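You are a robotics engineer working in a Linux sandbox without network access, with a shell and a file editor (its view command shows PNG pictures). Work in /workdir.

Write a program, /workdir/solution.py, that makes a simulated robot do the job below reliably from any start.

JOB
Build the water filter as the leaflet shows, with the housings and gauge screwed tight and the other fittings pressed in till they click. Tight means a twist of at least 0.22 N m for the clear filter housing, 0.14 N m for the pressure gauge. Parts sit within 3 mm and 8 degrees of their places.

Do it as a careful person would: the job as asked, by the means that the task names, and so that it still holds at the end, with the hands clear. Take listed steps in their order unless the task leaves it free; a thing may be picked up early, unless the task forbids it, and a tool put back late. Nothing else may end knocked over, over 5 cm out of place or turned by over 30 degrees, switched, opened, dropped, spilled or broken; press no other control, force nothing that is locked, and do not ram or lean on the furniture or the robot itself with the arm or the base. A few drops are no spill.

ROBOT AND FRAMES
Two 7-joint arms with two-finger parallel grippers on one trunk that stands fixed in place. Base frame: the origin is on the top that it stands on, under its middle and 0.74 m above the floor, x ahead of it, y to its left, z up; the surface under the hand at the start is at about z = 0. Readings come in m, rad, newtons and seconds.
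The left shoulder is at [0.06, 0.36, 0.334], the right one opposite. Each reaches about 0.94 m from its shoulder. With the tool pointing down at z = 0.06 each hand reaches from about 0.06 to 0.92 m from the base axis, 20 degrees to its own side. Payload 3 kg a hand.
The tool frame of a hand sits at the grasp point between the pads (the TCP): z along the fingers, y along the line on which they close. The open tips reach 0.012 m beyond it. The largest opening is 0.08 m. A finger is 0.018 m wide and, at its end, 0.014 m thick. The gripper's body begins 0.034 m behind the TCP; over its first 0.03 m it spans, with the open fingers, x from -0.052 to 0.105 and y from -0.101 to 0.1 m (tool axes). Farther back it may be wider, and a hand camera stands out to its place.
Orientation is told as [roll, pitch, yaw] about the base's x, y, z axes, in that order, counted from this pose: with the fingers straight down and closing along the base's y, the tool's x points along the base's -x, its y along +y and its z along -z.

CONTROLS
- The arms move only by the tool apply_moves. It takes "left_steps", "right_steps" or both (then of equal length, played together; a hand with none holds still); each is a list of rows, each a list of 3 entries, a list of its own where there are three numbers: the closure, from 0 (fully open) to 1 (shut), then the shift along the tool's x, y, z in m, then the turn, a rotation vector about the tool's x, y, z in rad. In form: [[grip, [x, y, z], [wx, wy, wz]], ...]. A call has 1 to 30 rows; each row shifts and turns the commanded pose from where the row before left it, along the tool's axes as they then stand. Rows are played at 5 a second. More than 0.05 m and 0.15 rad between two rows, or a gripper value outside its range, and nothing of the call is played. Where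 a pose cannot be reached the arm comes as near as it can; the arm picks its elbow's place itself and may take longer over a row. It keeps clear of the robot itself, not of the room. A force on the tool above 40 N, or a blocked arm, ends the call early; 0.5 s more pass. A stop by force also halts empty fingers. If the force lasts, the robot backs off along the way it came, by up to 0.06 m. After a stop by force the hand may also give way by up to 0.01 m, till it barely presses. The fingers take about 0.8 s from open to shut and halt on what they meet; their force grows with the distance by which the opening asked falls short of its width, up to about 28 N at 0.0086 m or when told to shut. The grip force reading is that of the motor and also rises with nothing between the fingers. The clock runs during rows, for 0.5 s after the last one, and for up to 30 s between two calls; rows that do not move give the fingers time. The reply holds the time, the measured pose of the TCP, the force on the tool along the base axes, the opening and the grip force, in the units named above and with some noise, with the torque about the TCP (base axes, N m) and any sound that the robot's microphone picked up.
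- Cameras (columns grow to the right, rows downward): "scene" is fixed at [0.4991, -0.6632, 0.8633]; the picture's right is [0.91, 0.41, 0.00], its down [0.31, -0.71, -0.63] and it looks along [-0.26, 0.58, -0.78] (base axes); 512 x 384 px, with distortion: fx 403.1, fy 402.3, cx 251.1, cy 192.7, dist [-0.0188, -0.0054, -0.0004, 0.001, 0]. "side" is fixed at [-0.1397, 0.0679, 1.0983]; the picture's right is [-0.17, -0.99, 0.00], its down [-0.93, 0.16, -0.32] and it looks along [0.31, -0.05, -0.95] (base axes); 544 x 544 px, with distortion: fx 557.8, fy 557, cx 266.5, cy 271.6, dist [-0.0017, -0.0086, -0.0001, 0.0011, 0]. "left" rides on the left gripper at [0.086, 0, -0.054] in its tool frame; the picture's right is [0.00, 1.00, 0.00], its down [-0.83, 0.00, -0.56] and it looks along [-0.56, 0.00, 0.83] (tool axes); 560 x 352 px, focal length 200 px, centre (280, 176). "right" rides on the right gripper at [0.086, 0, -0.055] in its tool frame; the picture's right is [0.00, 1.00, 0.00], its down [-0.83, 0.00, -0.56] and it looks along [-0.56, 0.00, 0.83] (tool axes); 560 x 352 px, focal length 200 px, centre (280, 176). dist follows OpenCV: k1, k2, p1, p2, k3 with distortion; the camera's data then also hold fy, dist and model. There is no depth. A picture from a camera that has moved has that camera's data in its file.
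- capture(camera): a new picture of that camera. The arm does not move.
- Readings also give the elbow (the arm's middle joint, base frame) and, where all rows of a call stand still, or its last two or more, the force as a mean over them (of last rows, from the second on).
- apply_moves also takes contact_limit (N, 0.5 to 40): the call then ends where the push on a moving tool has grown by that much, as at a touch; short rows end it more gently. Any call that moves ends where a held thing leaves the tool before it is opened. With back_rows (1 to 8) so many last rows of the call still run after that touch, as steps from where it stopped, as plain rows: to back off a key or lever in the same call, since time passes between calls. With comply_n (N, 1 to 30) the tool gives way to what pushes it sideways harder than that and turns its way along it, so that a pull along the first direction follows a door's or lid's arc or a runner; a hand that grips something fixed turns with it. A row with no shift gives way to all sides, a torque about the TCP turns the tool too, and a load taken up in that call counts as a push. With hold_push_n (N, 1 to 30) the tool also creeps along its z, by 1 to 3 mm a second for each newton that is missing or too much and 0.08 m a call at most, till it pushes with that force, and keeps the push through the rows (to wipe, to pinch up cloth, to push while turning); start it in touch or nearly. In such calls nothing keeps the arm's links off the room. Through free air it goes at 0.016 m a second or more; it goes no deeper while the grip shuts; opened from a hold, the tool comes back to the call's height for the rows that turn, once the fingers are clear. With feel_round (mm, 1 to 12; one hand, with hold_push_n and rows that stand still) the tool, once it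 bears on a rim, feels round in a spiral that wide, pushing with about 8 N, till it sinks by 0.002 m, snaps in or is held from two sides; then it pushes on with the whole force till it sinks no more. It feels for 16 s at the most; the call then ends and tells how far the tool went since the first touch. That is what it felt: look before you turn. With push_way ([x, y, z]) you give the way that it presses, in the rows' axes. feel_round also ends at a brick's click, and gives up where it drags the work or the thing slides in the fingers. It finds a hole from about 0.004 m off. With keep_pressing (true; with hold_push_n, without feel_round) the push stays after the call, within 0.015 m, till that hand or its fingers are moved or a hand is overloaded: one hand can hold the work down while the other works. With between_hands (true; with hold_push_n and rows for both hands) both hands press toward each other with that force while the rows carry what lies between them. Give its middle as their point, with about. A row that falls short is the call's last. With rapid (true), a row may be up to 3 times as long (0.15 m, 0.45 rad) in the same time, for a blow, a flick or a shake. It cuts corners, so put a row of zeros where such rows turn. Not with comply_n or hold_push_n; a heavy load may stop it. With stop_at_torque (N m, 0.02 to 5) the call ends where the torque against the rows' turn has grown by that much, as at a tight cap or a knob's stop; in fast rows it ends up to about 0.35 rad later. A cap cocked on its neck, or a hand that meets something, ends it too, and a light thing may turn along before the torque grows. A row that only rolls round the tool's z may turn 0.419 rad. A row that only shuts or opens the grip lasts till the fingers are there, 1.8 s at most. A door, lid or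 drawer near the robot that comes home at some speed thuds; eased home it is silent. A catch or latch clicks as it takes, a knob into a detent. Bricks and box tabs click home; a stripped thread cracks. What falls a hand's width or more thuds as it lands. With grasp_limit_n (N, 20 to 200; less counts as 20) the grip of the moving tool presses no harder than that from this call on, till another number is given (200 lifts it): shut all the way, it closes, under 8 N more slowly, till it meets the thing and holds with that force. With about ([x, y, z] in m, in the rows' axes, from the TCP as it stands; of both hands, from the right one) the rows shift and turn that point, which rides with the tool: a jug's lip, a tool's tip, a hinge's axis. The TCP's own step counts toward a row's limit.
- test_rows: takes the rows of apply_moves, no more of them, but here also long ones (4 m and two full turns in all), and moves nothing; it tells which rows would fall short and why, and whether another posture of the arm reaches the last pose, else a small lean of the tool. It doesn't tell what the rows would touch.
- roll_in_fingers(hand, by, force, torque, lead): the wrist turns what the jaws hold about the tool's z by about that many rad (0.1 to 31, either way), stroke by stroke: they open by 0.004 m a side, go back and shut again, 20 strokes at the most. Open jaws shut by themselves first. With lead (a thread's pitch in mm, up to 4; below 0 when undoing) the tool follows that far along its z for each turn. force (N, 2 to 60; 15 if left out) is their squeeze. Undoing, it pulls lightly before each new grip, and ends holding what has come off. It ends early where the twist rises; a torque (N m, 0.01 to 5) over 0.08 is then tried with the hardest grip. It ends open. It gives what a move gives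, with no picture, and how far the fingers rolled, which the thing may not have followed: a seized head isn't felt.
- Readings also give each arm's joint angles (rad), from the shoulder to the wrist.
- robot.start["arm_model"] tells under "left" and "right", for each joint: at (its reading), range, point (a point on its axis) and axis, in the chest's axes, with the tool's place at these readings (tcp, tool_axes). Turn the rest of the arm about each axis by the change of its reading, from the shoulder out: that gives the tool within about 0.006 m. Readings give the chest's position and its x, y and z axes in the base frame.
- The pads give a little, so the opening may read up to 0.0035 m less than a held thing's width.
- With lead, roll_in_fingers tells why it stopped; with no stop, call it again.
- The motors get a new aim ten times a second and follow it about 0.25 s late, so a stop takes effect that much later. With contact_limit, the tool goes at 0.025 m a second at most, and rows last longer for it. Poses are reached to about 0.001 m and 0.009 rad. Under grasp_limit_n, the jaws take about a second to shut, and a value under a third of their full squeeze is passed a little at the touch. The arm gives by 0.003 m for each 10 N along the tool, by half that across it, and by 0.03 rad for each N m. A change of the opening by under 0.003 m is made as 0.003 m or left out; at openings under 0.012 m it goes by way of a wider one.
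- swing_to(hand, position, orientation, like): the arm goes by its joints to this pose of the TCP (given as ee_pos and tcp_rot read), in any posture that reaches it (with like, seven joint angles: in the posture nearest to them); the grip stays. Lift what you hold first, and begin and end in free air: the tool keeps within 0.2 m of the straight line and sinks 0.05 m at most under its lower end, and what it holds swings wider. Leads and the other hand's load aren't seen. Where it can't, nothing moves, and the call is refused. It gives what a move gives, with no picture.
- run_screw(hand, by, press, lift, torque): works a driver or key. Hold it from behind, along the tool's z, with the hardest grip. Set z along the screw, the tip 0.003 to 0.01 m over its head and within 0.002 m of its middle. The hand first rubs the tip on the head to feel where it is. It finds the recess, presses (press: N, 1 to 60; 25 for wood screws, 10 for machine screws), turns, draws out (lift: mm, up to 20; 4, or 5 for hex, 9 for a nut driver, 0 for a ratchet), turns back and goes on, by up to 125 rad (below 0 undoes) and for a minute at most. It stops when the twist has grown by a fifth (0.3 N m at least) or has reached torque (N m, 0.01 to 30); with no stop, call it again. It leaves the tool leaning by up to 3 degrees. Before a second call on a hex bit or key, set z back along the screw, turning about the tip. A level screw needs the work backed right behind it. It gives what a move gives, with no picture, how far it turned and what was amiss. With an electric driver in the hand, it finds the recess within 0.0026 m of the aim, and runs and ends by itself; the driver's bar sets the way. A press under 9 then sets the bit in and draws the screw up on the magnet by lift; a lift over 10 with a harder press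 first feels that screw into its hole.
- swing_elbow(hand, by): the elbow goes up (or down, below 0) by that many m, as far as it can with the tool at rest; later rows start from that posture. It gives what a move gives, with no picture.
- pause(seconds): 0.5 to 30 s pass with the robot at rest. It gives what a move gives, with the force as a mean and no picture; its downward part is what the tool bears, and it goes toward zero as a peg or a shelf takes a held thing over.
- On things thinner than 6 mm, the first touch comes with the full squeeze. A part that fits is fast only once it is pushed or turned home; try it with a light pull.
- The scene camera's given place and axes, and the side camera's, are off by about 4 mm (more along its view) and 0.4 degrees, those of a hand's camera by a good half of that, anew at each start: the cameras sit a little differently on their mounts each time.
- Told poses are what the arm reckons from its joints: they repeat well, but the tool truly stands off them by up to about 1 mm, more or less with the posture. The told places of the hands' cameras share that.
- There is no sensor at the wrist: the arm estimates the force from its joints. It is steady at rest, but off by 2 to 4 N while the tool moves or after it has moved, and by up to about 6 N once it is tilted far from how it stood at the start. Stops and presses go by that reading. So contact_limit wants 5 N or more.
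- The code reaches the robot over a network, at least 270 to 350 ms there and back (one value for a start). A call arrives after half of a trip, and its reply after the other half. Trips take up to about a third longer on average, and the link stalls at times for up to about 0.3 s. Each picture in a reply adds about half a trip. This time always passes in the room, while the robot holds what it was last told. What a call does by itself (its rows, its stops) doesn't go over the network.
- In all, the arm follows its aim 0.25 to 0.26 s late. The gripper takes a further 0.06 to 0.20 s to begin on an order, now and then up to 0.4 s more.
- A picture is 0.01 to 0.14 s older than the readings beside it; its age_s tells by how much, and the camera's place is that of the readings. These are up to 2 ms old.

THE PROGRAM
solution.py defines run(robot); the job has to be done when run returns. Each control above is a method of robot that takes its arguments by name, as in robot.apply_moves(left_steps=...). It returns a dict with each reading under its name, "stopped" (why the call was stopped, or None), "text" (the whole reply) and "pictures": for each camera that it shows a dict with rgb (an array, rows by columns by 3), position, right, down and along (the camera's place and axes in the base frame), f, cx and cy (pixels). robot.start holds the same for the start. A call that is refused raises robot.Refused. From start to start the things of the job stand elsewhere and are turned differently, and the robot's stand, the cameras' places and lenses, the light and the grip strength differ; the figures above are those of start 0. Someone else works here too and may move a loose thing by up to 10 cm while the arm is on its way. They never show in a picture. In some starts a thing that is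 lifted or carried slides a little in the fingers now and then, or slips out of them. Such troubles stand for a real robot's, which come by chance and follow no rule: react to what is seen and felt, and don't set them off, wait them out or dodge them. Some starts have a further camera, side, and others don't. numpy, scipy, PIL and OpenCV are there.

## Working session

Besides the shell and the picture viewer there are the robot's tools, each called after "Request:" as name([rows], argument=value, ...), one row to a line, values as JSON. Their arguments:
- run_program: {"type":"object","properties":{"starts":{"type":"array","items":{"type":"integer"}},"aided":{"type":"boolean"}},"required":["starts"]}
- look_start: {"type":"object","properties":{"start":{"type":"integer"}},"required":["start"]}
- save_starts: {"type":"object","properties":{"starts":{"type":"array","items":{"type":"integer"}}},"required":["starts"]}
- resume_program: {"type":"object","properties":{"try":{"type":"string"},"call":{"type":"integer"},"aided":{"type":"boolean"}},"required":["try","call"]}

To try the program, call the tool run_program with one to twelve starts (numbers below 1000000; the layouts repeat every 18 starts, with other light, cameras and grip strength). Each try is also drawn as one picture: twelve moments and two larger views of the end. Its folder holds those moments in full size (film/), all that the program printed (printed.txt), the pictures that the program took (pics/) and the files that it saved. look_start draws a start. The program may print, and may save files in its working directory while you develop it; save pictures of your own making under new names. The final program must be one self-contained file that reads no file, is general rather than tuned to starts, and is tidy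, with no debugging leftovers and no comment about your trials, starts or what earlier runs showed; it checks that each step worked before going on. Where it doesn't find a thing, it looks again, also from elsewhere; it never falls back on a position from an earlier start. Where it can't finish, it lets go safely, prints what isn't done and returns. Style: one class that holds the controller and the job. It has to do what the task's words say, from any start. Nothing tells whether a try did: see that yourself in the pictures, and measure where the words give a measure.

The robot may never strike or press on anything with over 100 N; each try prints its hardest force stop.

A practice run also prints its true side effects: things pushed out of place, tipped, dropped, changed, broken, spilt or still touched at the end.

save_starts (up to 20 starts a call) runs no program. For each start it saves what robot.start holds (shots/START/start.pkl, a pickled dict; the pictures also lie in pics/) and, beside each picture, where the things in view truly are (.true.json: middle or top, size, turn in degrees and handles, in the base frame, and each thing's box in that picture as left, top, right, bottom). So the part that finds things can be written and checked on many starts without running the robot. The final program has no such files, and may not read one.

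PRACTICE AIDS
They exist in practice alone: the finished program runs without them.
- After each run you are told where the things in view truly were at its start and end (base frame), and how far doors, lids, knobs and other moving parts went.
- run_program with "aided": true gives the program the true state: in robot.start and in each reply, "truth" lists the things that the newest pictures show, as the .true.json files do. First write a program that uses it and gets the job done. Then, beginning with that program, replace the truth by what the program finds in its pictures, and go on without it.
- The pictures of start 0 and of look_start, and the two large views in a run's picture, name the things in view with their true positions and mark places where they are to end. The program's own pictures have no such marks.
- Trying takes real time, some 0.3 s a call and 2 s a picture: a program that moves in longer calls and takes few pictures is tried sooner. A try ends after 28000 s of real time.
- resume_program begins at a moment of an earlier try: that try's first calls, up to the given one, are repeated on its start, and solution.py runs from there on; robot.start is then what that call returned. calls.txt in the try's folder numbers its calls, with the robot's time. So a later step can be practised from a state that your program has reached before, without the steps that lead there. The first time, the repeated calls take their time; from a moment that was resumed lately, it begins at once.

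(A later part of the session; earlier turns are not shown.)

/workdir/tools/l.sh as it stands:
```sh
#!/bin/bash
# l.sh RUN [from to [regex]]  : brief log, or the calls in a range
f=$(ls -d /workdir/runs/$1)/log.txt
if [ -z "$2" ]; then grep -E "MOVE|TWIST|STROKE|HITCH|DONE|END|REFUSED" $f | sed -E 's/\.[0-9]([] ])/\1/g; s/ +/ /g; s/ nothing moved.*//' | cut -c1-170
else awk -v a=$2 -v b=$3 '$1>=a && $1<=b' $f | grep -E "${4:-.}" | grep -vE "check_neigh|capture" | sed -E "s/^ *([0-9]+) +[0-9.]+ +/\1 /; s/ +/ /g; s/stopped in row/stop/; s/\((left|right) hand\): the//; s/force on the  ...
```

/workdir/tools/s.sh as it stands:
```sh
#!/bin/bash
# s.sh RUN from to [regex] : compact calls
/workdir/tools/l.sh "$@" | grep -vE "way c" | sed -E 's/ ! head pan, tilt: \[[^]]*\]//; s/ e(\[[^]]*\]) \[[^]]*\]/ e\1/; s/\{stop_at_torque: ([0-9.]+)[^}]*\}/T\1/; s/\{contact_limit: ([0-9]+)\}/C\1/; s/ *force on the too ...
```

```bash
cd /workdir; tools/s.sh 026_start181 790 860 | head -120
```

```text
790 . r 9 C8 [439.0 53.7 169.1] e[0.3 0.1 16.9] op 9.3 ! stop 6
791 . r 9 C8 [442.2 52.2 169.0] e[0.3 -0.7 16.9] op 9.3 ! stop 6
792 . r 9 C8 [439.5 55.6 169.3] e[-0.4 -0.2 17.2] op 9.3 ! stop 6
793 . r 9 C8 [439.7 52.5 169.1] e[0.4 0.5 17.0] op 9.3 ! stop 6
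794 . r 9 C8 [442.5 54.7 168.7] e[0.1 0.0 16.6] op 9.3 ! stop 6
795 . r 9 C8 [437.6 54.6 169.3] e[-0.5 -0.2 17.2] op 9.3 ! stop 5
796 . r 9 C8 [441.6 51.5 168.9] e[0.2 -0.1 16.8] op 9.3 ! stop 6
797 . r 9 C8 [441.7 56.4 169.0] e[0.5 0.0 16.9] op 9.3 ! stop 6
798 . r 9 C8 [437.3 52.5 169.1] e[-0.7 -0.0 17.0] op 9.3 ! stop 6
799 . r 9 C8 [443.8 53.4 168.7] e[0.7 0.1 16.5] op 9.3 ! stop 5
800 . r 9 C8 [438.5 56.5 169.1] e[-0.2 0.2 17.0] op 9.3 ! stop 6
801 . r 9 C8 [439.8 50.3 168.8] e[-0.2 -0.6 16.6] op 9.3 ! stop 6
802 . r 9 C8 [443.0 56.0 168.8] e[0.3 0.1 16.7] op 9.3 ! stop 6
803 . r 9 C8 [436.9 53.9 168.9] e[-0.3 -0.1 16.7] op 9.3 ! stop 6
804 . r 9 C8 [443.2 52.6 168.7] e[0.5 1.0 16.5] op 9.3 ! stop 5
805 . r 9 C8 [440.3 56.7 168.9] e[0.1 -0.6 16.8] op 9.3 ! stop 6
806 . r 9 C8 [437.6 50.7 152.1] op 9.3 
807 . r 14 C27 [438.2 52.0 149.9] e[0.0 0.8 10.8] F [1.6, -1.0, 24.7] op 9.3 
808 . r 1 [439.0 52.1 150.0] e[0.8 0.9 3.4] F [1.6, 1.3, 7.1] op 9.3 
809 . r 7 C9 [437.9 51.0 153.0] op 9.3 
810 . r 5 [437.7 50.8 180.2] op 9.3 
810 HITCH spout did not go in 
810 MOVE spout held -> right [440.4 53.9 152.1] tilt30 op61 c12.7 final w9 z116 gc0.5 cpu232 real2442
811 . r 2 [437.1 51.2 269.4] op 9.3 
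812 . r 3 [440.6 53.4 272.2] op 9.3 
813 prior spout [466.8 50.3 236.9] err[2.8 1.3 1.9] tilt 0.4/9 yaw -6.6/-5.0
813 held spout s0.62 f0.30 [466.7 50.6 221.8] err[2.7 1.6 -13.2] tilt 0.5/9 yaw -6.7/-5.0
813 track base s0.78 f0.76 d[0.2 0.2 0.1] [324.2 106.7 28.1] err[-0.8 1.7 -0.9] tilt 0.0/0 yaw -3.9/-4.0
813 track base s0.55 f0.43 d[-0.4 -1.1 0.1] [324.7 111.4 28.1] err[-0.3 6.4 -0.9] tilt 0.0/0 yaw -4.0/-4.0
813 HITCH spout needs another stance 
813 MOVE spout held -> right [441.0 54.3 165.3] tilt30 op61 c12.8 final w9 z130 gc0.5 cpu232 real2448
814 . r 3 [441.0 55.1 285.1] op 9.3 
815 prior spout [466.9 53.1 249.5] err[2.9 1.1 2.5] tilt 0.2/10 yaw -4.1/-2.0
815 held spout s0.67 f0.36 [466.8 52.8 235.0] err[2.8 0.8 -12.0] tilt 0.2/10 yaw -4.0/-2.0
815 track base s0.80 f0.76 d[-0.0 0.3 0.1] [324.0 106.9 28.1] err[-1.0 1.9 -0.9] tilt 0.0/0 yaw -4.0/-4.0
815 track base s0.80 f0.76 d[0.9 -0.6 0.1] [324.0 106.9 28.1] err[-1.0 1.9 -0.9] tilt 0.0/0 yaw -4.0/-4.0
816 . r 2 [441.1 54.2 197.0] op 9.3 
817 prior spout [467.1 52.6 161.5] err[3.1 0.6 2.5] tilt 0.4/9 yaw -3.8/-2.0
817 held spout s0.72 f0.38 [467.3 52.6 146.5] err[3.3 0.6 -12.5] tilt 0.4/9 yaw -3.7/-2.0
817 track base s0.69 f0.76 d[0.1 -0.4 0.1] [324.1 106.1 28.1] err[-0.9 1.1 -0.9] tilt 0.0/0 yaw -3.9/-4.0
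817 track base s0.69 f0.76 d[1.0 -0.4 0.1] [324.1 106.1 28.1] err[-0.9 1.1 -0.9] tilt 0.0/0 yaw -3.9/-4.0
818 . r 11 C8 [441.4 54.6 165.4] op 9.3 
819 . r 14 C27 [440.2 54.5 152.0] op 9.3 
820 . r 7 C9 [440.9 55.0 159.7] op 9.3 
821 . r 6 [440.1 54.4 193.0] op 9.3 
821 HITCH spout did not go in 
821 MOVE spout held -> right [457.6 -245.5 140.6] tilt30 op61 c24.0 w9 z130 gc0.5 cpu238 real2477
822 . r 2 [439.6 54.7 283.2] op 9.3 
823 . r swing [457.8 -245.3 260.4] op 9.3 dq0.24
824 prior spout [432.0 -245.4 224.7] err[-3.0 0.6 2.7] tilt 0.5/11 yaw 180.0/-174.0
824 held spout s0.80 f0.56 [441.9 -237.4 220.1] err[6.9 8.6 -1.9] tilt 19.1/11 yaw 179.1/-174.0
824 track blue board sockets s0.61 f0.55 d[0.2 -1.9 -0.0] [371.8 -191.9 14.5] err[-0.2 0.1 -0.5] tilt 0.0/0 yaw -96.6/-97.0
824 track blue board sockets s0.66 f0.60 d[-0.2 0.4 -0.0] [372.3 -192.6 14.5] err[0.3 -0.6 -0.5] tilt 0.0/0 yaw -96.6/-97.0
824 HITCH spout needs another stance 
824 MOVE spout held -> right [441.0 54.4 150.3] tilt49 op61 c16.2 final w9 z115 gc0.5 cpu238 real2491
825 . r swing [440.4 54.2 300.3] op 9.3 dq0.45
826 prior spout [475.0 58.0 273.2] err[2.0 -1.0 3.2] tilt 19.0/9 yaw -6.4/2.0
826 held spout s0.84 f0.51 [473.4 57.8 243.7] err[0.4 -1.2 -26.3] tilt 7.6/9 yaw -4.3/2.0
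826 track base s0.78 f0.90 d[-0.6 0.4 0.0] [323.4 107.0 28.0] err[-1.6 2.0 -1.0] tilt 0.0/0 yaw -3.8/-4.0
826 track base s0.43 f0.31 d[-0.9 -1.2 -0.0] [329.2 112.4 28.0] err[4.2 7.4 -1.0] tilt 0.0/0 yaw -4.0/-4.0
826 HITCH spout needs another stance 
826 MOVE spout held -> right [439.8 53.7 174.5] tilt41 op61 c11.1 final w9 z139 gc0.5 cpu239 real2501
827 . r swing [440.1 54.0 294.4] op 9.3 dq0.15
828 prior spout [471.7 55.7 263.7] err[1.7 -1.3 2.7] tilt 11.6/1 yaw -5.1/2.0
828 held spout s0.65 f0.35 [472.5 56.1 235.1] err[2.5 -0.9 -25.9] tilt 11.7/1 yaw -5.1/2.0
828 track base s0.83 f0.89 d[-0.4 0.6 0.0] [323.7 107.2 28.0] err[-1.3 2.2 -1.0] tilt 0.0/0 yaw -3.9/-4.0
828 track base s0.43 f0.32 d[-1.1 -2.2 -0.0] [330.9 111.3 28.0] err[5.9 6.3 -1.0] tilt 0.0/0 yaw -4.4/-4.0
828 HITCH spout needs another stance 
828 MOVE spout held -> right [461.7 -242.1 153.8] tilt30 op61 c1.6 w9 z143 gc0.5 cpu239 real2506
829 . r 1 [439.0 52.9 324.5] op 9.3 
830 . r swing [461.8 -242.1 243.9] op 9.3 dq0.01
831 prior spout [487.8 -242.1 208.3] err[2.8 -2.1 3.3] tilt 0.3/11 yaw 0.1/10.0
831 held spout s0.75 f0.53 [481.3 -244.8 191.7] err[-3.7 -4.8 -13.3] tilt 13.0/11 yaw 3.3/10.0
831 track blue board sockets s0.63 f0.57 d[0.3 -0.1 0.0] [371.9 -190.2 14.5] err[-0.1 1.8 -0.5] tilt 0.0/0 yaw -96.6/-97.0
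831 track blue board sockets s0.63 f0.57 d[0.3 -0.1 0.0] [371.8 -190.2 14.5] err[-0.2 1.8 -0.5] tilt 0.0/0 yaw -96.6/-97.0
831 HITCH spout needs another stance 
831 MOVE spout held -> right [455.3 -247.9 137.9] tilt43 op61 c2.6 w9 z127 gc0.5 cpu240 real2521
832 . r swing [455.0 -248.3 288.1] op 9.3 dq0.02
833 prior spout [487.0 -246.0 257.8] err[2.0 -3.0 2.8] tilt 12.6/2 yaw -4.7/6.0
833 held spout s0.64 f0.42 [481.5 -249.1 252.9] err[-3.5 -6.1 -2.1] tilt 2.0/2 yaw -3.9/6.0
833 track blue board sockets s0.59 f0.58 d[0.4 0.6 0.0] [371.9 -189.4 14.5] err[-0.1 2.6 -0.5] tilt 0.0/0 yaw -96.6/-97.0
833 track blue board sockets s0.55 f0.54 d[0.1 0.5 0.0] [370.6 -188.5 14.5] err[-1.4 3.5 -0.5] tilt 0.0/0 yaw -96.6/-97.0
833 HITCH spout needs another stance 
833 MOVE spout held -> right [458.3 -245.5 126.0] tilt41 op61 c2.3 w9 z115 gc0.5 cpu240 real2525
834 . r swing [458.3 -245.5 245.9] op 9.3 dq0.02
835 prior spout [489.1 -241.9 214.6] err[2.1 -2.9 3.6] tilt 10.4/0 yaw -0.8/10.0
835 held spout s0.68 f0.41 [484.7 -245.3 210.9] err[-2.3 -6.3 -0.1] tilt 1.0/0 yaw 0.9/10.0
835 track blue board sockets s0.64 f0.61 d[0.2 0.5 0.0] [371.7 -189.5 14.5] err[-0.3 2.5 -0.5] tilt 0.0/0 yaw -96.6/-97.0
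835 track blue board sockets s0.62 f0.58 d[0.3 -0.2 0.0] [371.8 -189.2 14.5] err[-0.2 2.8 -0.5] tilt 0.0/0 yaw -96.6/-97.0
836 . r 2 [458.5 -244.6 157.3] op 9.3 
837 prior spout [489.0 -241.5 125.6] err[2.0 -2.5 3.6] tilt 9.7/1 yaw -1.6/9.0
837 held spout s0.61 f0.38 [485.2 -244.4 122.2] err[-1.8 -5.4 0.2] tilt 1.1/1 yaw -0.4/9.0
837 track blue board sockets s0.63 f0.63 d[-0.3 -0.4 0.0] [371.4 -189.9 14.5] err[-0.6 2.1 -0.5] tilt 0.0/0 yaw -96.6/-97.0
837 track blue board sockets s0.66 f0.67 d[0.4 0.6 0.0] [371.1 -189.9 14.5] err[-0.9 2.1 -0.5] tilt 0.0/0 yaw -96.6/-97.0
838 . r 11 C8 [458.2 -245.2 126.0] op 9.3 
839 . r 5 [457.9 -245.0 165.9] op 61.5 
839 MOVE spout right [458.2 -245.2 126.4] tilt30 op61 c0.8 -> right [440.7 54.3 150.5] tilt30 op61 c3.4 final w9 z115 gc0.5 cpu241 real2542
840 . r 2 [457.0 -245.0 225.4] op 61.5 
841 . r swing [458.9 -245.4 216.2] op 61.5 dq0.05
842 approach spout s0.55 f0.32 d[0.8 1.0 -0.0] [485.3 -244.2 90.6] err[-2.7 -4.2 1.6] tilt 0.2/3 yaw 0.2/9.0
842 approach spout s0.57 f0.31 d[-0.4 0.2 -0.0] [486.0 -241.0 90.6] err[-2.0 -1.0 1.6] tilt 0.1/3 yaw -0.3/9.0
843 . r 1 [459.6 -244.0 195.0] op 61.5 
844 approach spout s0.56 f0.34 d[0.4 0.2 -0.0] [485.6 -244.0 90.1] err[-2.4 -4.0 1.1] tilt 0.6/3 yaw -0.0/9.0
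844 approach spout s0.60 f0.36 d[0.7 -0.1 -0.0] [489.0 -242.3 90.1] err[1.0 -2.3 1.1] tilt 0.4/3 yaw 0.0/9.0
845 . r 19 C8 [460.0 -243.8 126.2] op 61.5 
846 . r 1 [459.7 -244.0 126.2] op 9.3 
847 . r 3 [459.3 -244.0 150.6] op 9.3 
848 . r 3 [458.8 -244.4 270.4] op 9.3 
849 . r swing [440.8 54.6 270.2] op 9.3 dq0.05
850 prior spout [466.9 52.8 234.1] err[-2.1 -3.2 0.1] tilt 0.0/2 yaw -4.1/7.0
850 held spout s0.64 f0.42 [466.9 52.1 233.8] err[-2.1 -3.9 -0.2] tilt 0.2/2 yaw -5.6/7.0
850 track base s0.90 f0.82 d[1.6 -0.6 0.0] [325.7 105.9 28.0] err[0.7 0.9 -1.0] tilt 0.0/0 yaw -3.9/-4.0
851 . r 2 [442.2 54.1 184.2] e[-0.1 0.2 1.2] op 9.3 
852 prior spout [468.5 53.1 148.2] err[-2.5 -3.9 1.2] tilt 0.4/2 yaw -2.1/11.0
852 held spout s0.72 f0.38 [468.0 53.7 141.0] err[-3.0 -3.3 -6.0] tilt 0.3/2 yaw -2.5/11.0
852 track base s0.91 f0.83 d[-0.2 -0.3 -0.0] [325.5 105.6 28.0] err[0.5 0.6 -1.0] tilt 0.0/0 yaw -3.9/-4.0
853 . r 11 C8 [442.3 52.4 156.8] e[-0.4 -0.4 -1.0] op 9.3 
854 . r 13 C27 [441.5 54.5 150.7] e[-1.2 1.7 5.9] F [-3.3, -1.7, 11.4] op 9.3 ! heard: snap
855 . r 1 [441.5 54.4 150.7] e[-1.3 1.6 2.7] F [-2.4, -0.6, 5.3] op 9.3 
856 . r 5 [443.1 52.6 188.6] op 61.2 
```

```bash
cd /workdir; cat src/34_search.py
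```

```text
# --------------------------------------------------------- finding things

CLEAR_SCORE = {"base": 1.5, "leaflet": 1.6, "grey board": 1.3, "blue board": 1.45, "spout": 1.45, "elbow": 1.5,
               "stopper": 1.55}
PLAIN = ("white", "steel", "black")
MOUNT_DOUBT = (0.003, 0.003)


def grain_map(view):
    """How strongly, and along which doubled angle, edges run near each pixel."""
    xx, yy, xy = (cv2.transform(a * b, np.ones((1, 3))) for a, b in
                  ((view.slope_x, view.slope_x), (view.slope_y, view.slope_y), (view.slope_x, view.slope_y)))
    scale = view.free / (1.3 * cv2.GaussianBlur(xx + yy, (0, 0), 2.5) + 2 * view.faint ** 2)
    return cv2.GaussianBlur(cv2.merge([(yy - xx) * scale, -2 * xy * scale]), (0, 0), 1.2)


def read_view(picture, mount, tool, opening):
    view = make_view(picture, mount, tool, opening)
    view.tones, view.grain = tone_map(view), grain_map(view)
    return view


@functools.lru_cache(None)
def probes(kind):
    """A few points of a thing's faces, edges and axes, enough to rate many poses quickly."""
    shape = SHAPES[kind]
    faces = skin(shape, 400)
    colours, picks, weights = np.array(faces.colours), [], []
    for colour in sorted(set(faces.colours) - {None}):
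        own = np.flatnonzero(colours == colour)
        share = len(own) / len(colours)
        chosen = own[np.unique(np.linspace(0, len(own) - 1, 8 + int(90 * share)).astype(int))]
        picks += list(chosen)
        weights += [(share + 0.18) / len(chosen)] * len(chosen)
    main = "white" if kind == "gauge" else max(set(colours[picks]), key=list(colours).count)
    stride = 1 + (len(shape.points) + 2 * len(shape.side_rod)) // 110
    rims, side_rod = shape.points[::stride], shape.side_rod[::stride]
    ways = np.array([way for way in itertools.product((-1, 0, 1), repeat=3) if any(way)])
    open_to = np.array([cast(shape, shape.middle + way, rims - shape.middle - way, 0.15 * MM).min(1) > 1 for way in ways])
    return Record(points=faces.points[picks], normals=faces.normals[picks], weights=np.array(weights) / sum(weights),
                  colours=colours[picks], main_colour=main, hull=np.vstack([faces.points[::4], rims]), rims=rims,
                  rim_ways=shape.tangents[::stride], ways=ways / np.linalg.norm(ways, axis=1)[:, None], open_to=open_to,
                  spine=shape.start[side_rod] + shape.axis[side_rod] * shape.side_height[::stride, None], side_rod=side_rod)


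def rate_poses(kind, poses, views):
    """How well the colours and edges of the views agree with the thing at each pose; about 1 at best."""
    shape, probe = SHAPES[kind], probes(kind)
    total, weight = np.zeros(len(poses)), np.full(len(poses), 1e-6)
    tangents = np.float32(np.vstack([probe.rim_ways] + [shape.axis[probe.side_rod]] * 2).T)
    for view in views:
        height, width = view.tones.shape
        seen = inverse(camera_pose(view))[:3] @ poses
        eyes = np.float32(-np.einsum("nij,ni->nj", seen[:, :, :3], seen[:, :, 3]))
        turns, shifts = np.split(np.float32(lens_of(view) @ seen), [3], axis=2)

        def places(points):
            x, y, z = (turns @ np.float32(points) + shifts).transpose(1, 0, 2)
            x, y = x / np.maximum(z, 1e-3), y / np.maximum(z, 1e-3)
            return x, y, np.int32(y.clip(0, height - 1) + 0.5) * width + np.int32(x.clip(0, width - 1) + 0.5)

        tones = view.tones.ravel()[places(probe.points.T)[2]]
        facing = np.maximum(eyes @ probe.normals.T - np.sum(probe.points * probe.normals, 1), 0) * probe.weights
        match = np.empty(tones.shape, np.float32)
        for colour in set(probe.colours):
            match[:, probe.colours == colour] = TONE_TABLE[colour][tones[:, probe.colours == colour]]
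        shown = facing * (tones != UNSEEN) / (facing.sum(1, keepdims=True) + 1e-9)

        across = np.cross(shape.axis, eyes[:, None] - shape.start)
        across = (across * (shape.radius / (np.linalg.norm(across, axis=2) + 1e-9))[..., None])[:, probe.side_rod]
        edges = np.concatenate([np.broadcast_to(probe.rims, (len(poses),) + probe.rims.shape),
                                probe.spine + across, probe.spine - across], 1)
        x, y, index = places(edges.transpose(0, 2, 1))
        dx, dy, dz = (turns @ tangents).transpose(1, 0, 2)
        dx, dy = dx - x * dz, dy - y * dz
        run = np.hypot(dx, dy) + 1e-9
        grain = view.grain.reshape(-1, 2)[index]
        along = (grain[..., 0] * (dx * dx - dy * dy) + grain[..., 1] * 2 * dx * dy) / run ** 2
        run[:, :len(probe.rims)] *= probe.open_to[np.argmax((eyes - shape.middle) @ probe.ways.T, 1)]

        nearness = 1 / np.linalg.norm(eyes - shape.middle, axis=1).clip(0.15) ** 2
        run /= run.sum(1, keepdims=True)
        total += nearness * (0.5 * np.sum(shown * match, 1) + np.sum(run * along, 1))
        weight += nearness * (0.1 + 0.9 * np.maximum(shown.sum(1), 0.9 * np.sum(run * view.free.ravel()[index], 1)))
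    return total / weight


def floor_under(points, things):
    """The height of the base's deck for points over it, else that of the table."""
    bases = [thing for thing in things if thing.kind == "base"]
    return DECK * MM * (room_round(bases, points * (1, 1, 0) + 0.02 * Z, 0.005) < 0.005)


def twins_of(kind, things):
    """The middles of the known things that could be taken for one of this kind."""
    return [middle_of(thing) for thing in things if thing.kind == kind or {thing.kind, kind} == set(SOCKETS)]


def telltale_map(view, kind, others):
    """How much each pixel beside the bulky things looks like the thing, by its colour or, for the spout, its streaks."""
    colour, bare = probes(kind).main_colour, view.free.copy()
    image = TONE_TABLE[colour][view.tones]
    if kind == "gauge":
        image += 2 * TONE_TABLE["brass"][view.tones]
    if kind == "spout":
        shade = np.uint8(45 * np.log(view.rgb + 8))
        streaks = cv2.absdiff(shade, cv2.medianBlur(shade, 21)).max(2).clip(5, 15) - np.float32(5)
        image = cv2.blur(np.sqrt(image) * streaks / 10, (3, 3))
    for thing in others:
        if thing.kind in ("housing", "leaflet", *COLLARS) or thing.kind == "base" and colour in PLAIN:
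            corners = carry(thing.pose, probes(thing.kind).hull)
            corners = corners[local(camera_pose(view), corners)[:, 2] > 0.03]
            if len(corners):
                cv2.fillConvexPoly(bare, cv2.convexHull(np.int32(project(view, corners))), 0)
    return cv2.merge([image * bare, bare])


def ballot(kind, views, low, high, others, step, heights):
    """A grid of points over an area, and for each how well the views agree that the thing is there."""
    columns, rows = size = tuple(np.int32((np.subtract(high, low)[:2]) / step) + 1)
    spots = np.stack(np.meshgrid(low[0] + step * np.arange(columns), low[1] + step * np.arange(rows), heights), -1)
    tally = np.zeros((rows, columns, len(heights), 2), np.float32)
    for view in views:
        image, camera = telltale_map(view, kind, others), lens_of(view) @ inverse(camera_pose(view))[:3]
        for k, height in enumerate(heights):
            plane = camera @ np.array([[step, 0, low[0]], [0, step, low[1]], [0, 0, height], [0, 0, 1]])
            tally[:, :, k] += cv2.warpPerspective(image, plane, size, flags=cv2.WARP_INVERSE_MAP | cv2.INTER_LINEAR)
    return spots, tally[..., 0] / (tally[..., 1] + 0.5)


def lying_poses(kind, views, low, high, others):
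    """Guesses for the spout lying flat: for each way round, where its hook covers the most votes."""
    step, poses = 0.003, []
    if kind == "spout":
        spots, votes = ballot(kind, views, low, high, others, step, [0.012])
        for heading, side in itertools.product(spins(90), (-1, 1)):
            axes = heading @ turn(side * math.pi / 2 * X)
            line = np.int32(np.round(probes(kind).spine @ axes[:2].T / step))
            cover = sum(np.roll(votes, (-y, -x), (0, 1)) for x, y in line)
            poses.append(frame(spots.reshape(-1, 3)[cover.argmax()], axes))
    return poses


def patches(kind, views, low, high, others):
    """Yields clusters of points with many votes for the thing, the likeliest first."""
    reach = SHAPES[kind].reach
    step, top = max(0.003, reach / 15), 1.6 * min(reach, 0.06)
    heights = np.arange(0.005, top + DECK * MM * (kind not in FURNITURE), top / 8)
    spots, votes = ballot(kind, views, low, high, others, step, heights)
    votes **= 2
    likely = votes > 0.05
    votes[likely] *= room_round([t for t in others if "board" not in t.kind], spots[likely]) > 0.004
    votes[likely] *= spots[likely][:, 2] < floor_under(spots[likely], others) + top
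    for twin in twins_of(kind, others):
        votes *= np.linalg.norm(spots[..., :2] - twin[:2], axis=3) > (0.14 if kind in SOCKETS else 0.04)
    wider = cv2.getStructuringElement(cv2.MORPH_ELLIPSE, (2 * int(1.1 * reach / step) + 1,) * 2)
    peaks = cv2.morphologyEx(cv2.GaussianBlur(votes, (0, 0), 0.25 * reach / step), cv2.MORPH_TOPHAT, wider).max(2)
    while peaks.max() > 0.005:
        away = np.linalg.norm(spots[..., 0, :2] - spots[np.unravel_index(peaks.argmax(), peaks.shape)][0, :2], axis=2)
        peaks[away < reach] = 0
        yield spots[away < 0.8 * reach].reshape(-1, 3), votes[away < 0.8 * reach].ravel().astype(float) ** 2 + 1e-9


def scatter(kind, spots, votes, count, others, dice):
    """Random poses of a thing at rest that pass through the spots."""
    probe = probes(kind)
    yaw, spin = dice.uniform(-math.pi, math.pi, (2, count))
    draw = dice.random(count) * (kind not in FURNITURE)
    tilt = np.where(draw < 0.25, 0, np.where(draw < 0.65, math.pi / 2, np.arccos(dice.uniform(-1, 1, count))))
    spin = np.where(draw < 0.65, np.sign(spin) * tilt, spin)
    yaw = yaw / 5 - math.pi / 2 if kind in FURNITURE and kind != "base" else yaw
    poses = np.tile(np.eye(4), (count, 1, 1))
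    poses[:, :3, :3] = Rotation.from_euler("ZYZ", np.column_stack([yaw, tilt, spin])).as_matrix()
    anchors = dice.choice(probe.points[probe.colours == probe.main_colour], (12, count)).mean(0)
    through = dice.choice(spots, (12, count), p=votes / votes.sum()).mean(0)
    poses[:, :3, 3] = through - np.einsum("nij,nj->ni", poses[:, :3, :3], anchors)
    poses[:, 2, 3] += floor_under(through, others) + dice.uniform(0, 0.016, count) - foot_of(kind, poses)
    poses[:, 2, 3] *= kind not in FURNITURE
    return poses


def foot_of(kind, poses):
    return (poses[..., 2, :3] @ probes(kind).hull.T).min(-1) + poses[..., 2, 3]


def landmarks(kind, poses):
    """Points of a thing that tell its poses apart, whatever its turn about a round axis."""
    shape = SHAPES[kind]
    ways = [Z, -Z] + [X] * (kind not in ROUND)
    return (poses[:, :3, :3] @ (shape.middle + 0.7 * shape.reach * np.array(ways)).T + poses[:, :3, 3:]).reshape(len(poses), -1)


def climb(kind, poses, rate, dice, keep=15, rounds=11):
    """Improves the best of the poses by ever smaller random steps. Gives a few unlike ones, the best first."""
    shape, flat = SHAPES[kind], kind in FURNITURE
    scores = rate(poses)
    for stage in np.linspace(0, 1, rounds):
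        marks, open_scores, best = landmarks(kind, poses), scores.copy(), []
        while len(best) < keep * 0.2 ** stage and np.isfinite(open_scores.max()):
            best.append(open_scores.argmax())
            open_scores[np.linalg.norm(marks - marks[best[-1]], axis=1) < 0.6 * shape.reach] = -np.inf
        poses, scores = poses[best], scores[best]
        if stage == 1:
            return poses
        young = np.repeat(poses, 14 * keep // max(len(poses), keep // 3), 0)
        steps = 0.25 * 0.25 ** stage * dice.standard_t(3, (len(young), 6)) * (dice.random((len(young), 6)) < 0.6)
        steps *= (0.08, 0.08, 0, 0, 0, 0.5) if flat else np.append(shape.half.clip(0.012, 0.04), (1.3, 1.3, 1.3))
        change = np.tile(np.eye(4), (len(young), 1, 1))
        change[:, :3, :3] = Rotation.from_rotvec(steps[:, 3:]).as_matrix()
        pivots = dice.choice(probes(kind).points, (2, len(young))).mean(0)
        change[:, :3, 3] = steps[:, :3] + pivots - np.einsum("nij,nj->ni", change[:, :3, :3], pivots)
        young = young @ change
        poses, scores = np.concatenate([poses, young]), np.concatenate([scores, rate(young)])


def leeway(shift, spin, axes=np.eye(3)):
    """How far a pose may be off: metres along and radians about the given axes."""
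    return np.kron(np.eye(2), axes) * np.concatenate([np.ones(3) * shift, np.ones(3) * spin])


def refine(sightings, spreads=(2.5, 2, 1.5, 1, 1), mounts=()):
    """Moves things, and camera mounts, within their leeway till their outlines lie on the pictures' edges.

    A sighting is a view and a thing with shape, pose, leeway and screens. Each thing is also given
    `fit`, the share of its outline that lies on an edge, and `shown`, the length of that outline.
    """
    things = list({id(thing): thing for _, thing in sightings}.values())
    columns = {id(item): 6 * k + np.arange(6) for k, item in enumerate(things + list(mounts))}
    moved = np.zeros(6 * len(columns))
    for spread in spreads:
        stiffness, pull = np.eye(len(moved)), -moved
        for thing in things:
            thing.fit, thing.shown = 0.0, 1e-9
        for view, thing in sightings:
            points, pixels, normals = trace(view, thing.shape, thing.pose, thing.screens)
            if len(points) < 4:
                continue
            offsets, clear = find_edges(view, pixels, normals, spread)
            rates, camera = pixel_rates(view, points, normals), camera_pose(view)
            slopes = np.hstack([rates, np.cross(points - carry(thing.pose, thing.shape.middle), rates)]) @ thing.leeway
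            index = columns[id(thing)]
            if id(view.mount) in columns:
                turning = np.cross(points - camera[:3, 3], rates)
                slopes = np.hstack([slopes, -np.hstack([rates, turning]) @ leeway(*MOUNT_DOUBT, camera[:3, :3])])
                index = np.concatenate([index, columns[id(view.mount)]])
            weights = clear / (1 + (offsets / (0.6 * spread)) ** 2) ** 2 / (0.5 + spread) ** 2 * min(1, 150 / len(points))
            stiffness[np.ix_(index, index)] += slopes.T @ (slopes * weights[:, None])
            pull[index] += slopes.T @ (weights * offsets)
            zoom = np.linalg.norm(rates, axis=1) * MM
            thing.fit += np.sum(zoom * clear / (1 + (offsets / (0.8 + 0.3 * zoom)) ** 4))
            thing.shown += zoom.sum()
        step = np.linalg.solve(stiffness, pull)
        moved += step
        for thing in things:
            change = thing.leeway @ step[columns[id(thing)]]
            thing.pose = shifted(turned(thing.pose, turn(change[3:]), carry(thing.pose, thing.shape.middle)), change[:3])
            thing.fit /= thing.shown
        for mount in mounts:
            change = leeway(*MOUNT_DOUBT) @ step[columns[id(mount)]]
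            mount.error = mount.error @ frame(change[:3], turn(change[3:]))


def make_thing(kind, pose, play=None, screens=()):
    return Record(kind=kind, shape=SHAPES[kind], pose=pose, leeway=play, screens=list(screens), fit=0.0, shown=0.0)


def middle_of(thing):
    return carry(thing.pose, thing.shape.middle)


def room_round(things, points, enough=0.03):
    """Distances from points to the nearest of the things, as far as they are under `enough`."""
    room = np.full(len(points), enough)
    for thing in things:
        own = local(thing.pose, points)
        near = np.flatnonzero(np.all(np.abs(own - thing.shape.middle) < thing.shape.half + enough, 1))
        if len(near):
            room[near] = np.minimum(room[near], clearance(thing.shape, own[near]))
    return room


def best_views(views, place, count=5):
    ranked = sorted(views, key=lambda view: length(camera_pose(view)[:3, 3] - place) + (not in_sight(view, place[None])[0]))
    return ranked[:count]


def socket_feet(kind, things):
    """Where the foot of a fitting is when it stands in one of the boards' sockets."""
    stem, radius = STEMS.get(kind, (0, 0))
    return [carry(thing.pose, np.array([x, y, top - stem]) * MM) for thing in things
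            for x, y, top, bore in SOCKETS.get(thing.kind, ()) if 0 < bore - radius < 1]


def likely_poses(kind, things, dice):
    """Guesses for the things whose colour alone does not give them away."""
    if kind == "leaflet":
        return [frame((x, y, 0), turn(yaw * Z)) for x, y, yaw in dice.uniform((0.45, -0.2, -1.75), (0.75, 0.3, -1.4), (600, 3))]
    return [frame(foot, turn(spin * Z) @ turn(0.06 * Y)) for foot in socket_feet(kind, things)
            for spin in np.arange(0, 2 * math.pi, 0.1) if kind == "spout"]


def resting(kind, others):
    """A rating of how natural poses are for a thing at rest, and the leeway that it has there."""
    feet = np.reshape(socket_feet(kind, others), (-1, 1, 3))
    twins = np.reshape(twins_of(kind, others), (-1, 1, 3))
    tables = np.reshape([thing.pose[:3, 3] - TABLE_SIZE / 2 for thing in others if thing.kind == "walls"], (-1, 1, 3))
    apart = 0.22 if kind in SOCKETS else 0.02 if kind == "ring" else 0.045

    def natural(poses):
        foot, middles = foot_of(kind, poses), poses[:, :3, :3] @ SHAPES[kind].middle + poses[:, :3, 3]
        floor, upright = floor_under(middles, others), poses[:, 2, 2] > 0.98
        afloat = np.clip(foot - floor - 0.018, 0, 0.005) + np.maximum(-0.002 - foot, 0)
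        averted = (poses[:, 0, 1] < 0.7) * (kind in FURNITURE[1:])
        propped = (middles[:, 2] > floor + 0.04) * ~upright * (kind == "spout")
        socketed = np.exp(-np.sum((poses[:, :3, 3] - feet) ** 2, 2) / 0.003 ** 2).sum(0) * upright
        taken = np.sum(np.linalg.norm(middles - twins, axis=2) < apart, 0)
        taken += np.any(np.abs(middles - tables)[..., :2] > TABLE_SIZE[:2] / 2 - 0.01, (0, 2))
        return 0.03 * (poses[:, 2, 2] > 0.99) + 0.3 * socketed - 0.4 * propped - 20 * afloat - averted - taken

    return natural, leeway((0.01, 0.01, 0), 0.05 * Z) if kind in FURNITURE else leeway(0.004, 0.15)


def circle(radius, height, count):
    return np.array([radius * spin[:, 0] + height * Z for spin in spins(count)]) * MM


def doubts_about(thing, views, others):
    """What speaks against a find: it lies in or behind other things, or, being the spout, it shows no streaks."""
    hull = carry(thing.pose, probes(thing.kind).hull)
    shown, framed = (np.mean([in_sight(view, hull, screens) for view in views]) for screens in (others, ()))
    doubts = min(0.3, 2 * np.mean(room_round(others, hull) < -0.003)) + 0.5 * max(0, 0.5 - shown / (framed + 1e-9))
    if thing.kind == "spout":
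        leaflets, spine = [other for other in others if other.kind == "leaflet"], carry(thing.pose, probes("spout").spine)
        streaks = [sample(telltale_map(view, "spout", leaflets), project(view, spine))[:, 0] for view in views]
        doubts += 1.5 * max(0, 0.3 - np.mean(streaks) / (framed + 1e-9))
    return doubts


def settle(kind, poses, views, others, dice):
    """The thing at the best pose to be reached from the guesses, with a `score` of about 1 if it is there."""
    def rate(poses):
        return rate_poses(kind, poses, views) + natural(poses)

    natural, play = resting(kind, others)
    views = best_views(views, carry(poses.mean(0), SHAPES[kind].middle), 10 if kind == "leaflet" else 5)
    found = [make_thing(kind, pose, play, others) for pose in climb(kind, poses, rate, dice)]
    for thing in found:
        refine([(view, thing) for view in views])
        halo = middle_of(thing) + 1.2 * thing.shape.reach * np.array([level(k * math.pi / 8) for k in range(16)])
        alike = np.mean([TONE_TABLE[probes(kind).main_colour][tones_at(view, halo)] for view in views])
        evidence = rate(thing.pose[None])[0] + thing.fit - 0.4 * alike
        thing.score = evidence / CLEAR_SCORE.get(kind, 1.75) - doubts_about(thing, views, others)
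    return max(found, key=lambda thing: thing.score)


def right_way_round(thing, views):
    """A thing's pose; that of the knob is turned over if its dark bore shows at the other end."""
    votes = 0
    for view, (height, way) in itertools.product(views * (thing.kind == "knob"), ((0, -1), (19, 1))):
        face = carry(thing.pose, np.vstack([circle(1.5, height, 8), circle(8.5, height, 8)]))
        facing = way * unit(camera_pose(view)[:3, 3] - face[0]) @ thing.pose[:3, 2]
        if facing > 0.25 and in_sight(view, face, thing.screens).all():
            light = sample(view.rgb, project(view, face)).mean(1)
            votes += way * facing * (min(light[:8].min() / np.median(light[8:]), 1) - 0.8)
    return thing.pose @ turned(np.eye(4), turn(math.pi * X), thing.shape.middle) if votes < 0 else thing.pose


def search(kind, views, low, high, others, dice, hints=(), tries=6):
    """Looks for a thing within an area, first at the hinted poses. Gives the best match, or None."""
    found = [settle(kind, np.array(hints), views, others, dice)] if len(hints) else []
    for spots, votes in itertools.islice(patches(kind, views, low, high, others), tries):
        if any(thing.score > 0.9 for thing in found):
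            break
        found.append(settle(kind, scatter(kind, spots, votes, 600, others, dice), views, others, dice))
    best = max(found, key=lambda thing: thing.score, default=None)
    if best:
        again = scatter(kind, middle_of(best)[None], np.ones(1), 900 if best.score < 1 else 200, others, dice)
        flips = [best.pose @ turned(np.eye(4), turn(math.pi * axis), best.shape.middle + slide * MM * Z)
                 for axis in ([Z] if kind in FURNITURE else [X, Y, Z, unit(X + Z), unit(X - Z)])
                 for slide in (-14, -9, -4, 0, 4)]
        best = settle(kind, np.concatenate([again, flips, [best.pose]]), views, others, dice)
    return best


def pad_sighting(view):
    """The open fingers in their own camera's picture: they show how that camera sits on its mount."""
    pads = Record(shape=PAD_LINES, pose=view.tool, leeway=leeway(1e-4, 0), screens=[])
    return Record(**{**vars(view), "free": np.ones_like(view.free)}), pads


def table_edge(views, origin, outward, span):
    """How far from the origin the wooden top ends in one direction, judged over a strip to the left of that line."""
    steps = np.arange(0, 0.6, 0.004)
    spots = origin + steps[:, None, None] * outward + np.linspace(0, span, 40)[:, None] * np.cross(Z, outward)
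    tones = np.array([tones_at(view, spots) for view in views])
    wooden = (TONE_TABLE["wood"] + TONE_TABLE["orange"])[tones] - 0.3 * (tones != UNSEEN)
    return steps[np.argmax(np.cumsum(wooden.sum((0, 2))))]
```

```bash
cd /workdir; cat tools/crop.py; cat tools/pics.py; tools/s.sh 026_start187 170 200 | head -50
```

```text
"""crop.py RUN x,y,z(mm) size_mm call... : crops round a 3-D point"""
import sys; from replay import *; from data import mont
d,R=replies(sys.argv[1]); P=np.array(eval(sys.argv[2]))/1000; S=float(sys.argv[3])/1000; ims=[]
for n in sys.argv[4:]:
    p=list(dec(R[int(n)][2])['pictures'].values())[0]; v=P-np.array(p['position']); z=v@p['along']
    u,w=p['cx']+p['f']*(v@p['right'])/z,p['cy']+p['f']*(v@p['down'])/z; k=360/(S*p['f']/z)
    im=cv2.warpAffine(p['rgb'],np.array([[k,0,180-k*u],[0,k,180-k*w]]),(360,360),flags=cv2.INTER_CUBIC)
    im=np.clip(im*(245/np.percentile(im,99.5)),0,255).astype(np.uint8); ims.append(cv2.putText(im,n,(4,16),0,.6,(255,0,255),2))
mont(ims,'/tmp/p.png',min(len(ims),4 if len(ims)>6 or len(ims)==4 else 3))
"""pics.py RUN call[:x0,y0,x1,y1] ... : montage of a run's pictures by my call numbers"""
import sys; from replay import *; from data import mont
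d,R=replies(sys.argv[1]); ims=[]
for a in sys.argv[2:]:
    n,_,box=a.partition(':'); im=list(dec(R[int(n)][2])['pictures'].values())[0]['rgb']
    if box: x0,y0,x1,y1=map(int,box.split(',')); im=im[y0:y1,x0:x1]
    im=np.clip(im*(245/np.percentile(im,99.5)),0,255).astype(np.uint8); k=560/im.shape[1]
    ims.append(cv2.putText(cv2.resize(im,None,fx=k,fy=k,interpolation=cv2.INTER_CUBIC),n,(4,16),0,.6,(255,0,255),2))
mont(ims,'/tmp/p.png',2 if len(ims)<5 else 3)
170 approach gauge s1.16 f0.78 d[0.0 -0.0 -0.0] [251.5 -392.0 27.0] err[-0.5 0.0 -0.0] tilt 0.3/0
171 . l 11 C8 [251.0 -391.7 41.2] op 58.2 
172 . l 1 [250.9 -391.7 41.4] op 38.7 
173 . l 3 [251.4 -391.3 64.3] op 38.7 
174 . l 3 [251.3 -392.5 185.2] e[-0.0 -1.0 0.5] op 38.7 
174 EXPDROP gauge 0.85
175 . l 30 [319.8 -128.0 204.0] op 38.7 
176 . l 14 [324.7 -62.0 216.3] op 0.0 ! heard: thud
176 HITCH gauge slipped out of the fingers 
177 . l 1 [324.6 -62.0 216.3] op 12.0 
178 . l 1 [324.6 -62.0 216.2] op 80.1 
179 . l swing [236.5 -12.8 221.8] op 80.1 dq0.01
181 . l swing [447.7 -51.1 208.1] op 80.1 dq0.02
183 . l swing [335.4 -184.6 207.9] op 80.1 dq0.05
184 search gauge s0.39 f0.23 [433.5 -26.0 68.4] err[91.5 3.0 20.4] tilt 4.3/52
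185 . l swing [446.2 459.5 461.9] op 80.1 dq0.02
186 . r 1 [446.2 -458.1 461.1] op 79.6 
187 . r swing [271.3 -86.1 221.6] op 79.6 dq0.01
189 . r swing [221.1 101.0 221.3] op 79.6 dq0.23
190 search gauge s0.33 f0.22 [313.7 47.4 53.9] err[-28.3 76.4 5.9] tilt 5.4/52
191 . r swing [459.7 0.8 221.9] op 79.6 dq0.08
193 . r swing [511.8 -111.5 208.2] op 79.6 dq0.06
194 search gauge s0.31 f0.24 [326.7 50.6 49.9] err[-15.3 79.6 1.9] tilt 42.7/52
195 . r swing [447.0 -458.0 460.7] op 79.6 dq0.02
196 . l swing [272.3 -138.5 208.1] op 80.1 dq0.06
198 . l swing [331.5 -198.0 208.0] op 80.1 dq0.02
199 search gauge s0.29 f0.21 [53.1 -278.3 15.2] err[-288.9 -249.3 -32.8] tilt 60.4/52
200 . l swing [445.6 459.2 461.1] op 80.1 dq0.03
```

```bash
cd /workdir/tools; export OMP_NUM_THREADS=1; python crop.py 026_start187 342,-29,48 160 180 182 184 188 190 192 194 197; cp /tmp/p.png /tmp/p1.png; ./s.sh 026_start184 335 350 | head -16;  ./s.sh 026_start186 343 356 | head -16; ./s.sh 026_start181 423 436 | head -16
```

```text
335 . r 3 [410.4 289.3 54.1] op 39.0 
336 . r 3 [410.7 289.0 174.7] op 39.0 
336 EXPDROP gauge 1.00
337 . r 30 [233.7 63.1 212.9] op 38.7 
338 . r 11 [210.2 -11.1 190.6] e[-0.3 1.0 -0.2] op 0.0 ! heard: thud
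338 HITCH gauge slipped out of the fingers 
339 . r 1 [210.2 -11.1 190.5] op 12.2 
340 . r 1 [210.2 -11.1 190.5] op 0.0 
341 . r swing [445.9 -458.1 461.9] op 0.0 dq0.01
342 . l swing [261.4 75.3 222.0] op 80.0 dq0.02
344 . l swing [211.1 -112.2 221.9] op 80.0 dq0.01
346 . l swing [322.0 -62.9 207.8] op 80.0 dq0.07
347 search gauge s0.38 f0.28 [142.1 -2.3 51.7] err[-120.9 -11.3 -5.3] tilt 48.0/155
348 . l swing [445.0 459.1 461.5] op 80.0 dq0.01
349 . r 1 [446.4 -457.0 461.3] e[0.4 1.2 -0.5] op 12.2 
350 . r 1 [446.3 -458.3 461.2] op 79.7 
343 . l 12 [181.6 37.7 161.1] op 0.0 
343 HITCH gauge slipped out of the fingers 
344 . l 1 [181.6 37.7 161.0] op 12.1 
345 . l 1 [181.6 37.7 161.0] op 0.0 
346 . l swing [445.9 458.5 461.4] op 0.0 dq0.02
347 . r 1 [446.4 -458.0 461.8] op 80.1 
348 . r swing [233.1 -49.0 221.9] op 80.1 dq0.04
350 . r swing [232.9 124.5 221.5] op 80.1 dq0.21
352 . r swing [293.1 89.7 207.9] op 80.1 dq0.05
353 search gauge s0.45 f0.38 [-10.9 212.7 71.9] err[-173.9 154.7 17.9] tilt 61.0/90
354 . r swing [445.4 -459.1 462.2] op 80.1 dq0.02
355 . l 1 [445.9 458.3 461.7] op 12.1 
356 . l 1 [445.9 458.3 461.6] op 80.1 
423 . l 21 [340.3 72.3 238.5] op 0.0 ! heard: thud
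423 HITCH stopper slipped out of the fingers 
424 . l 1 [340.3 72.3 238.5] op 11.9 
425 . l 1 [340.3 72.3 238.5] op 0.0 
426 . l swing [446.8 457.9 461.5] op 0.0 dq0.01
427 . r 1 [446.2 -458.6 461.4] op 80.0 
428 . r swing [391.9 -13.6 221.7] op 80.0 dq0.06
430 . r swing [269.8 172.8 207.7] op 80.0 dq0.07
432 . r swing [428.5 121.4 221.7] op 80.0 dq0.02
433 search stopper s0.57 f0.41 [374.4 116.8 45.0] err[4.4 -0.2 3.0] tilt 39.6/90
434 . r swing [461.2 -1.1 221.8] op 80.0 dq0.08
436 . r swing [449.2 -122.7 208.4] op 80.0 dq0.11
```

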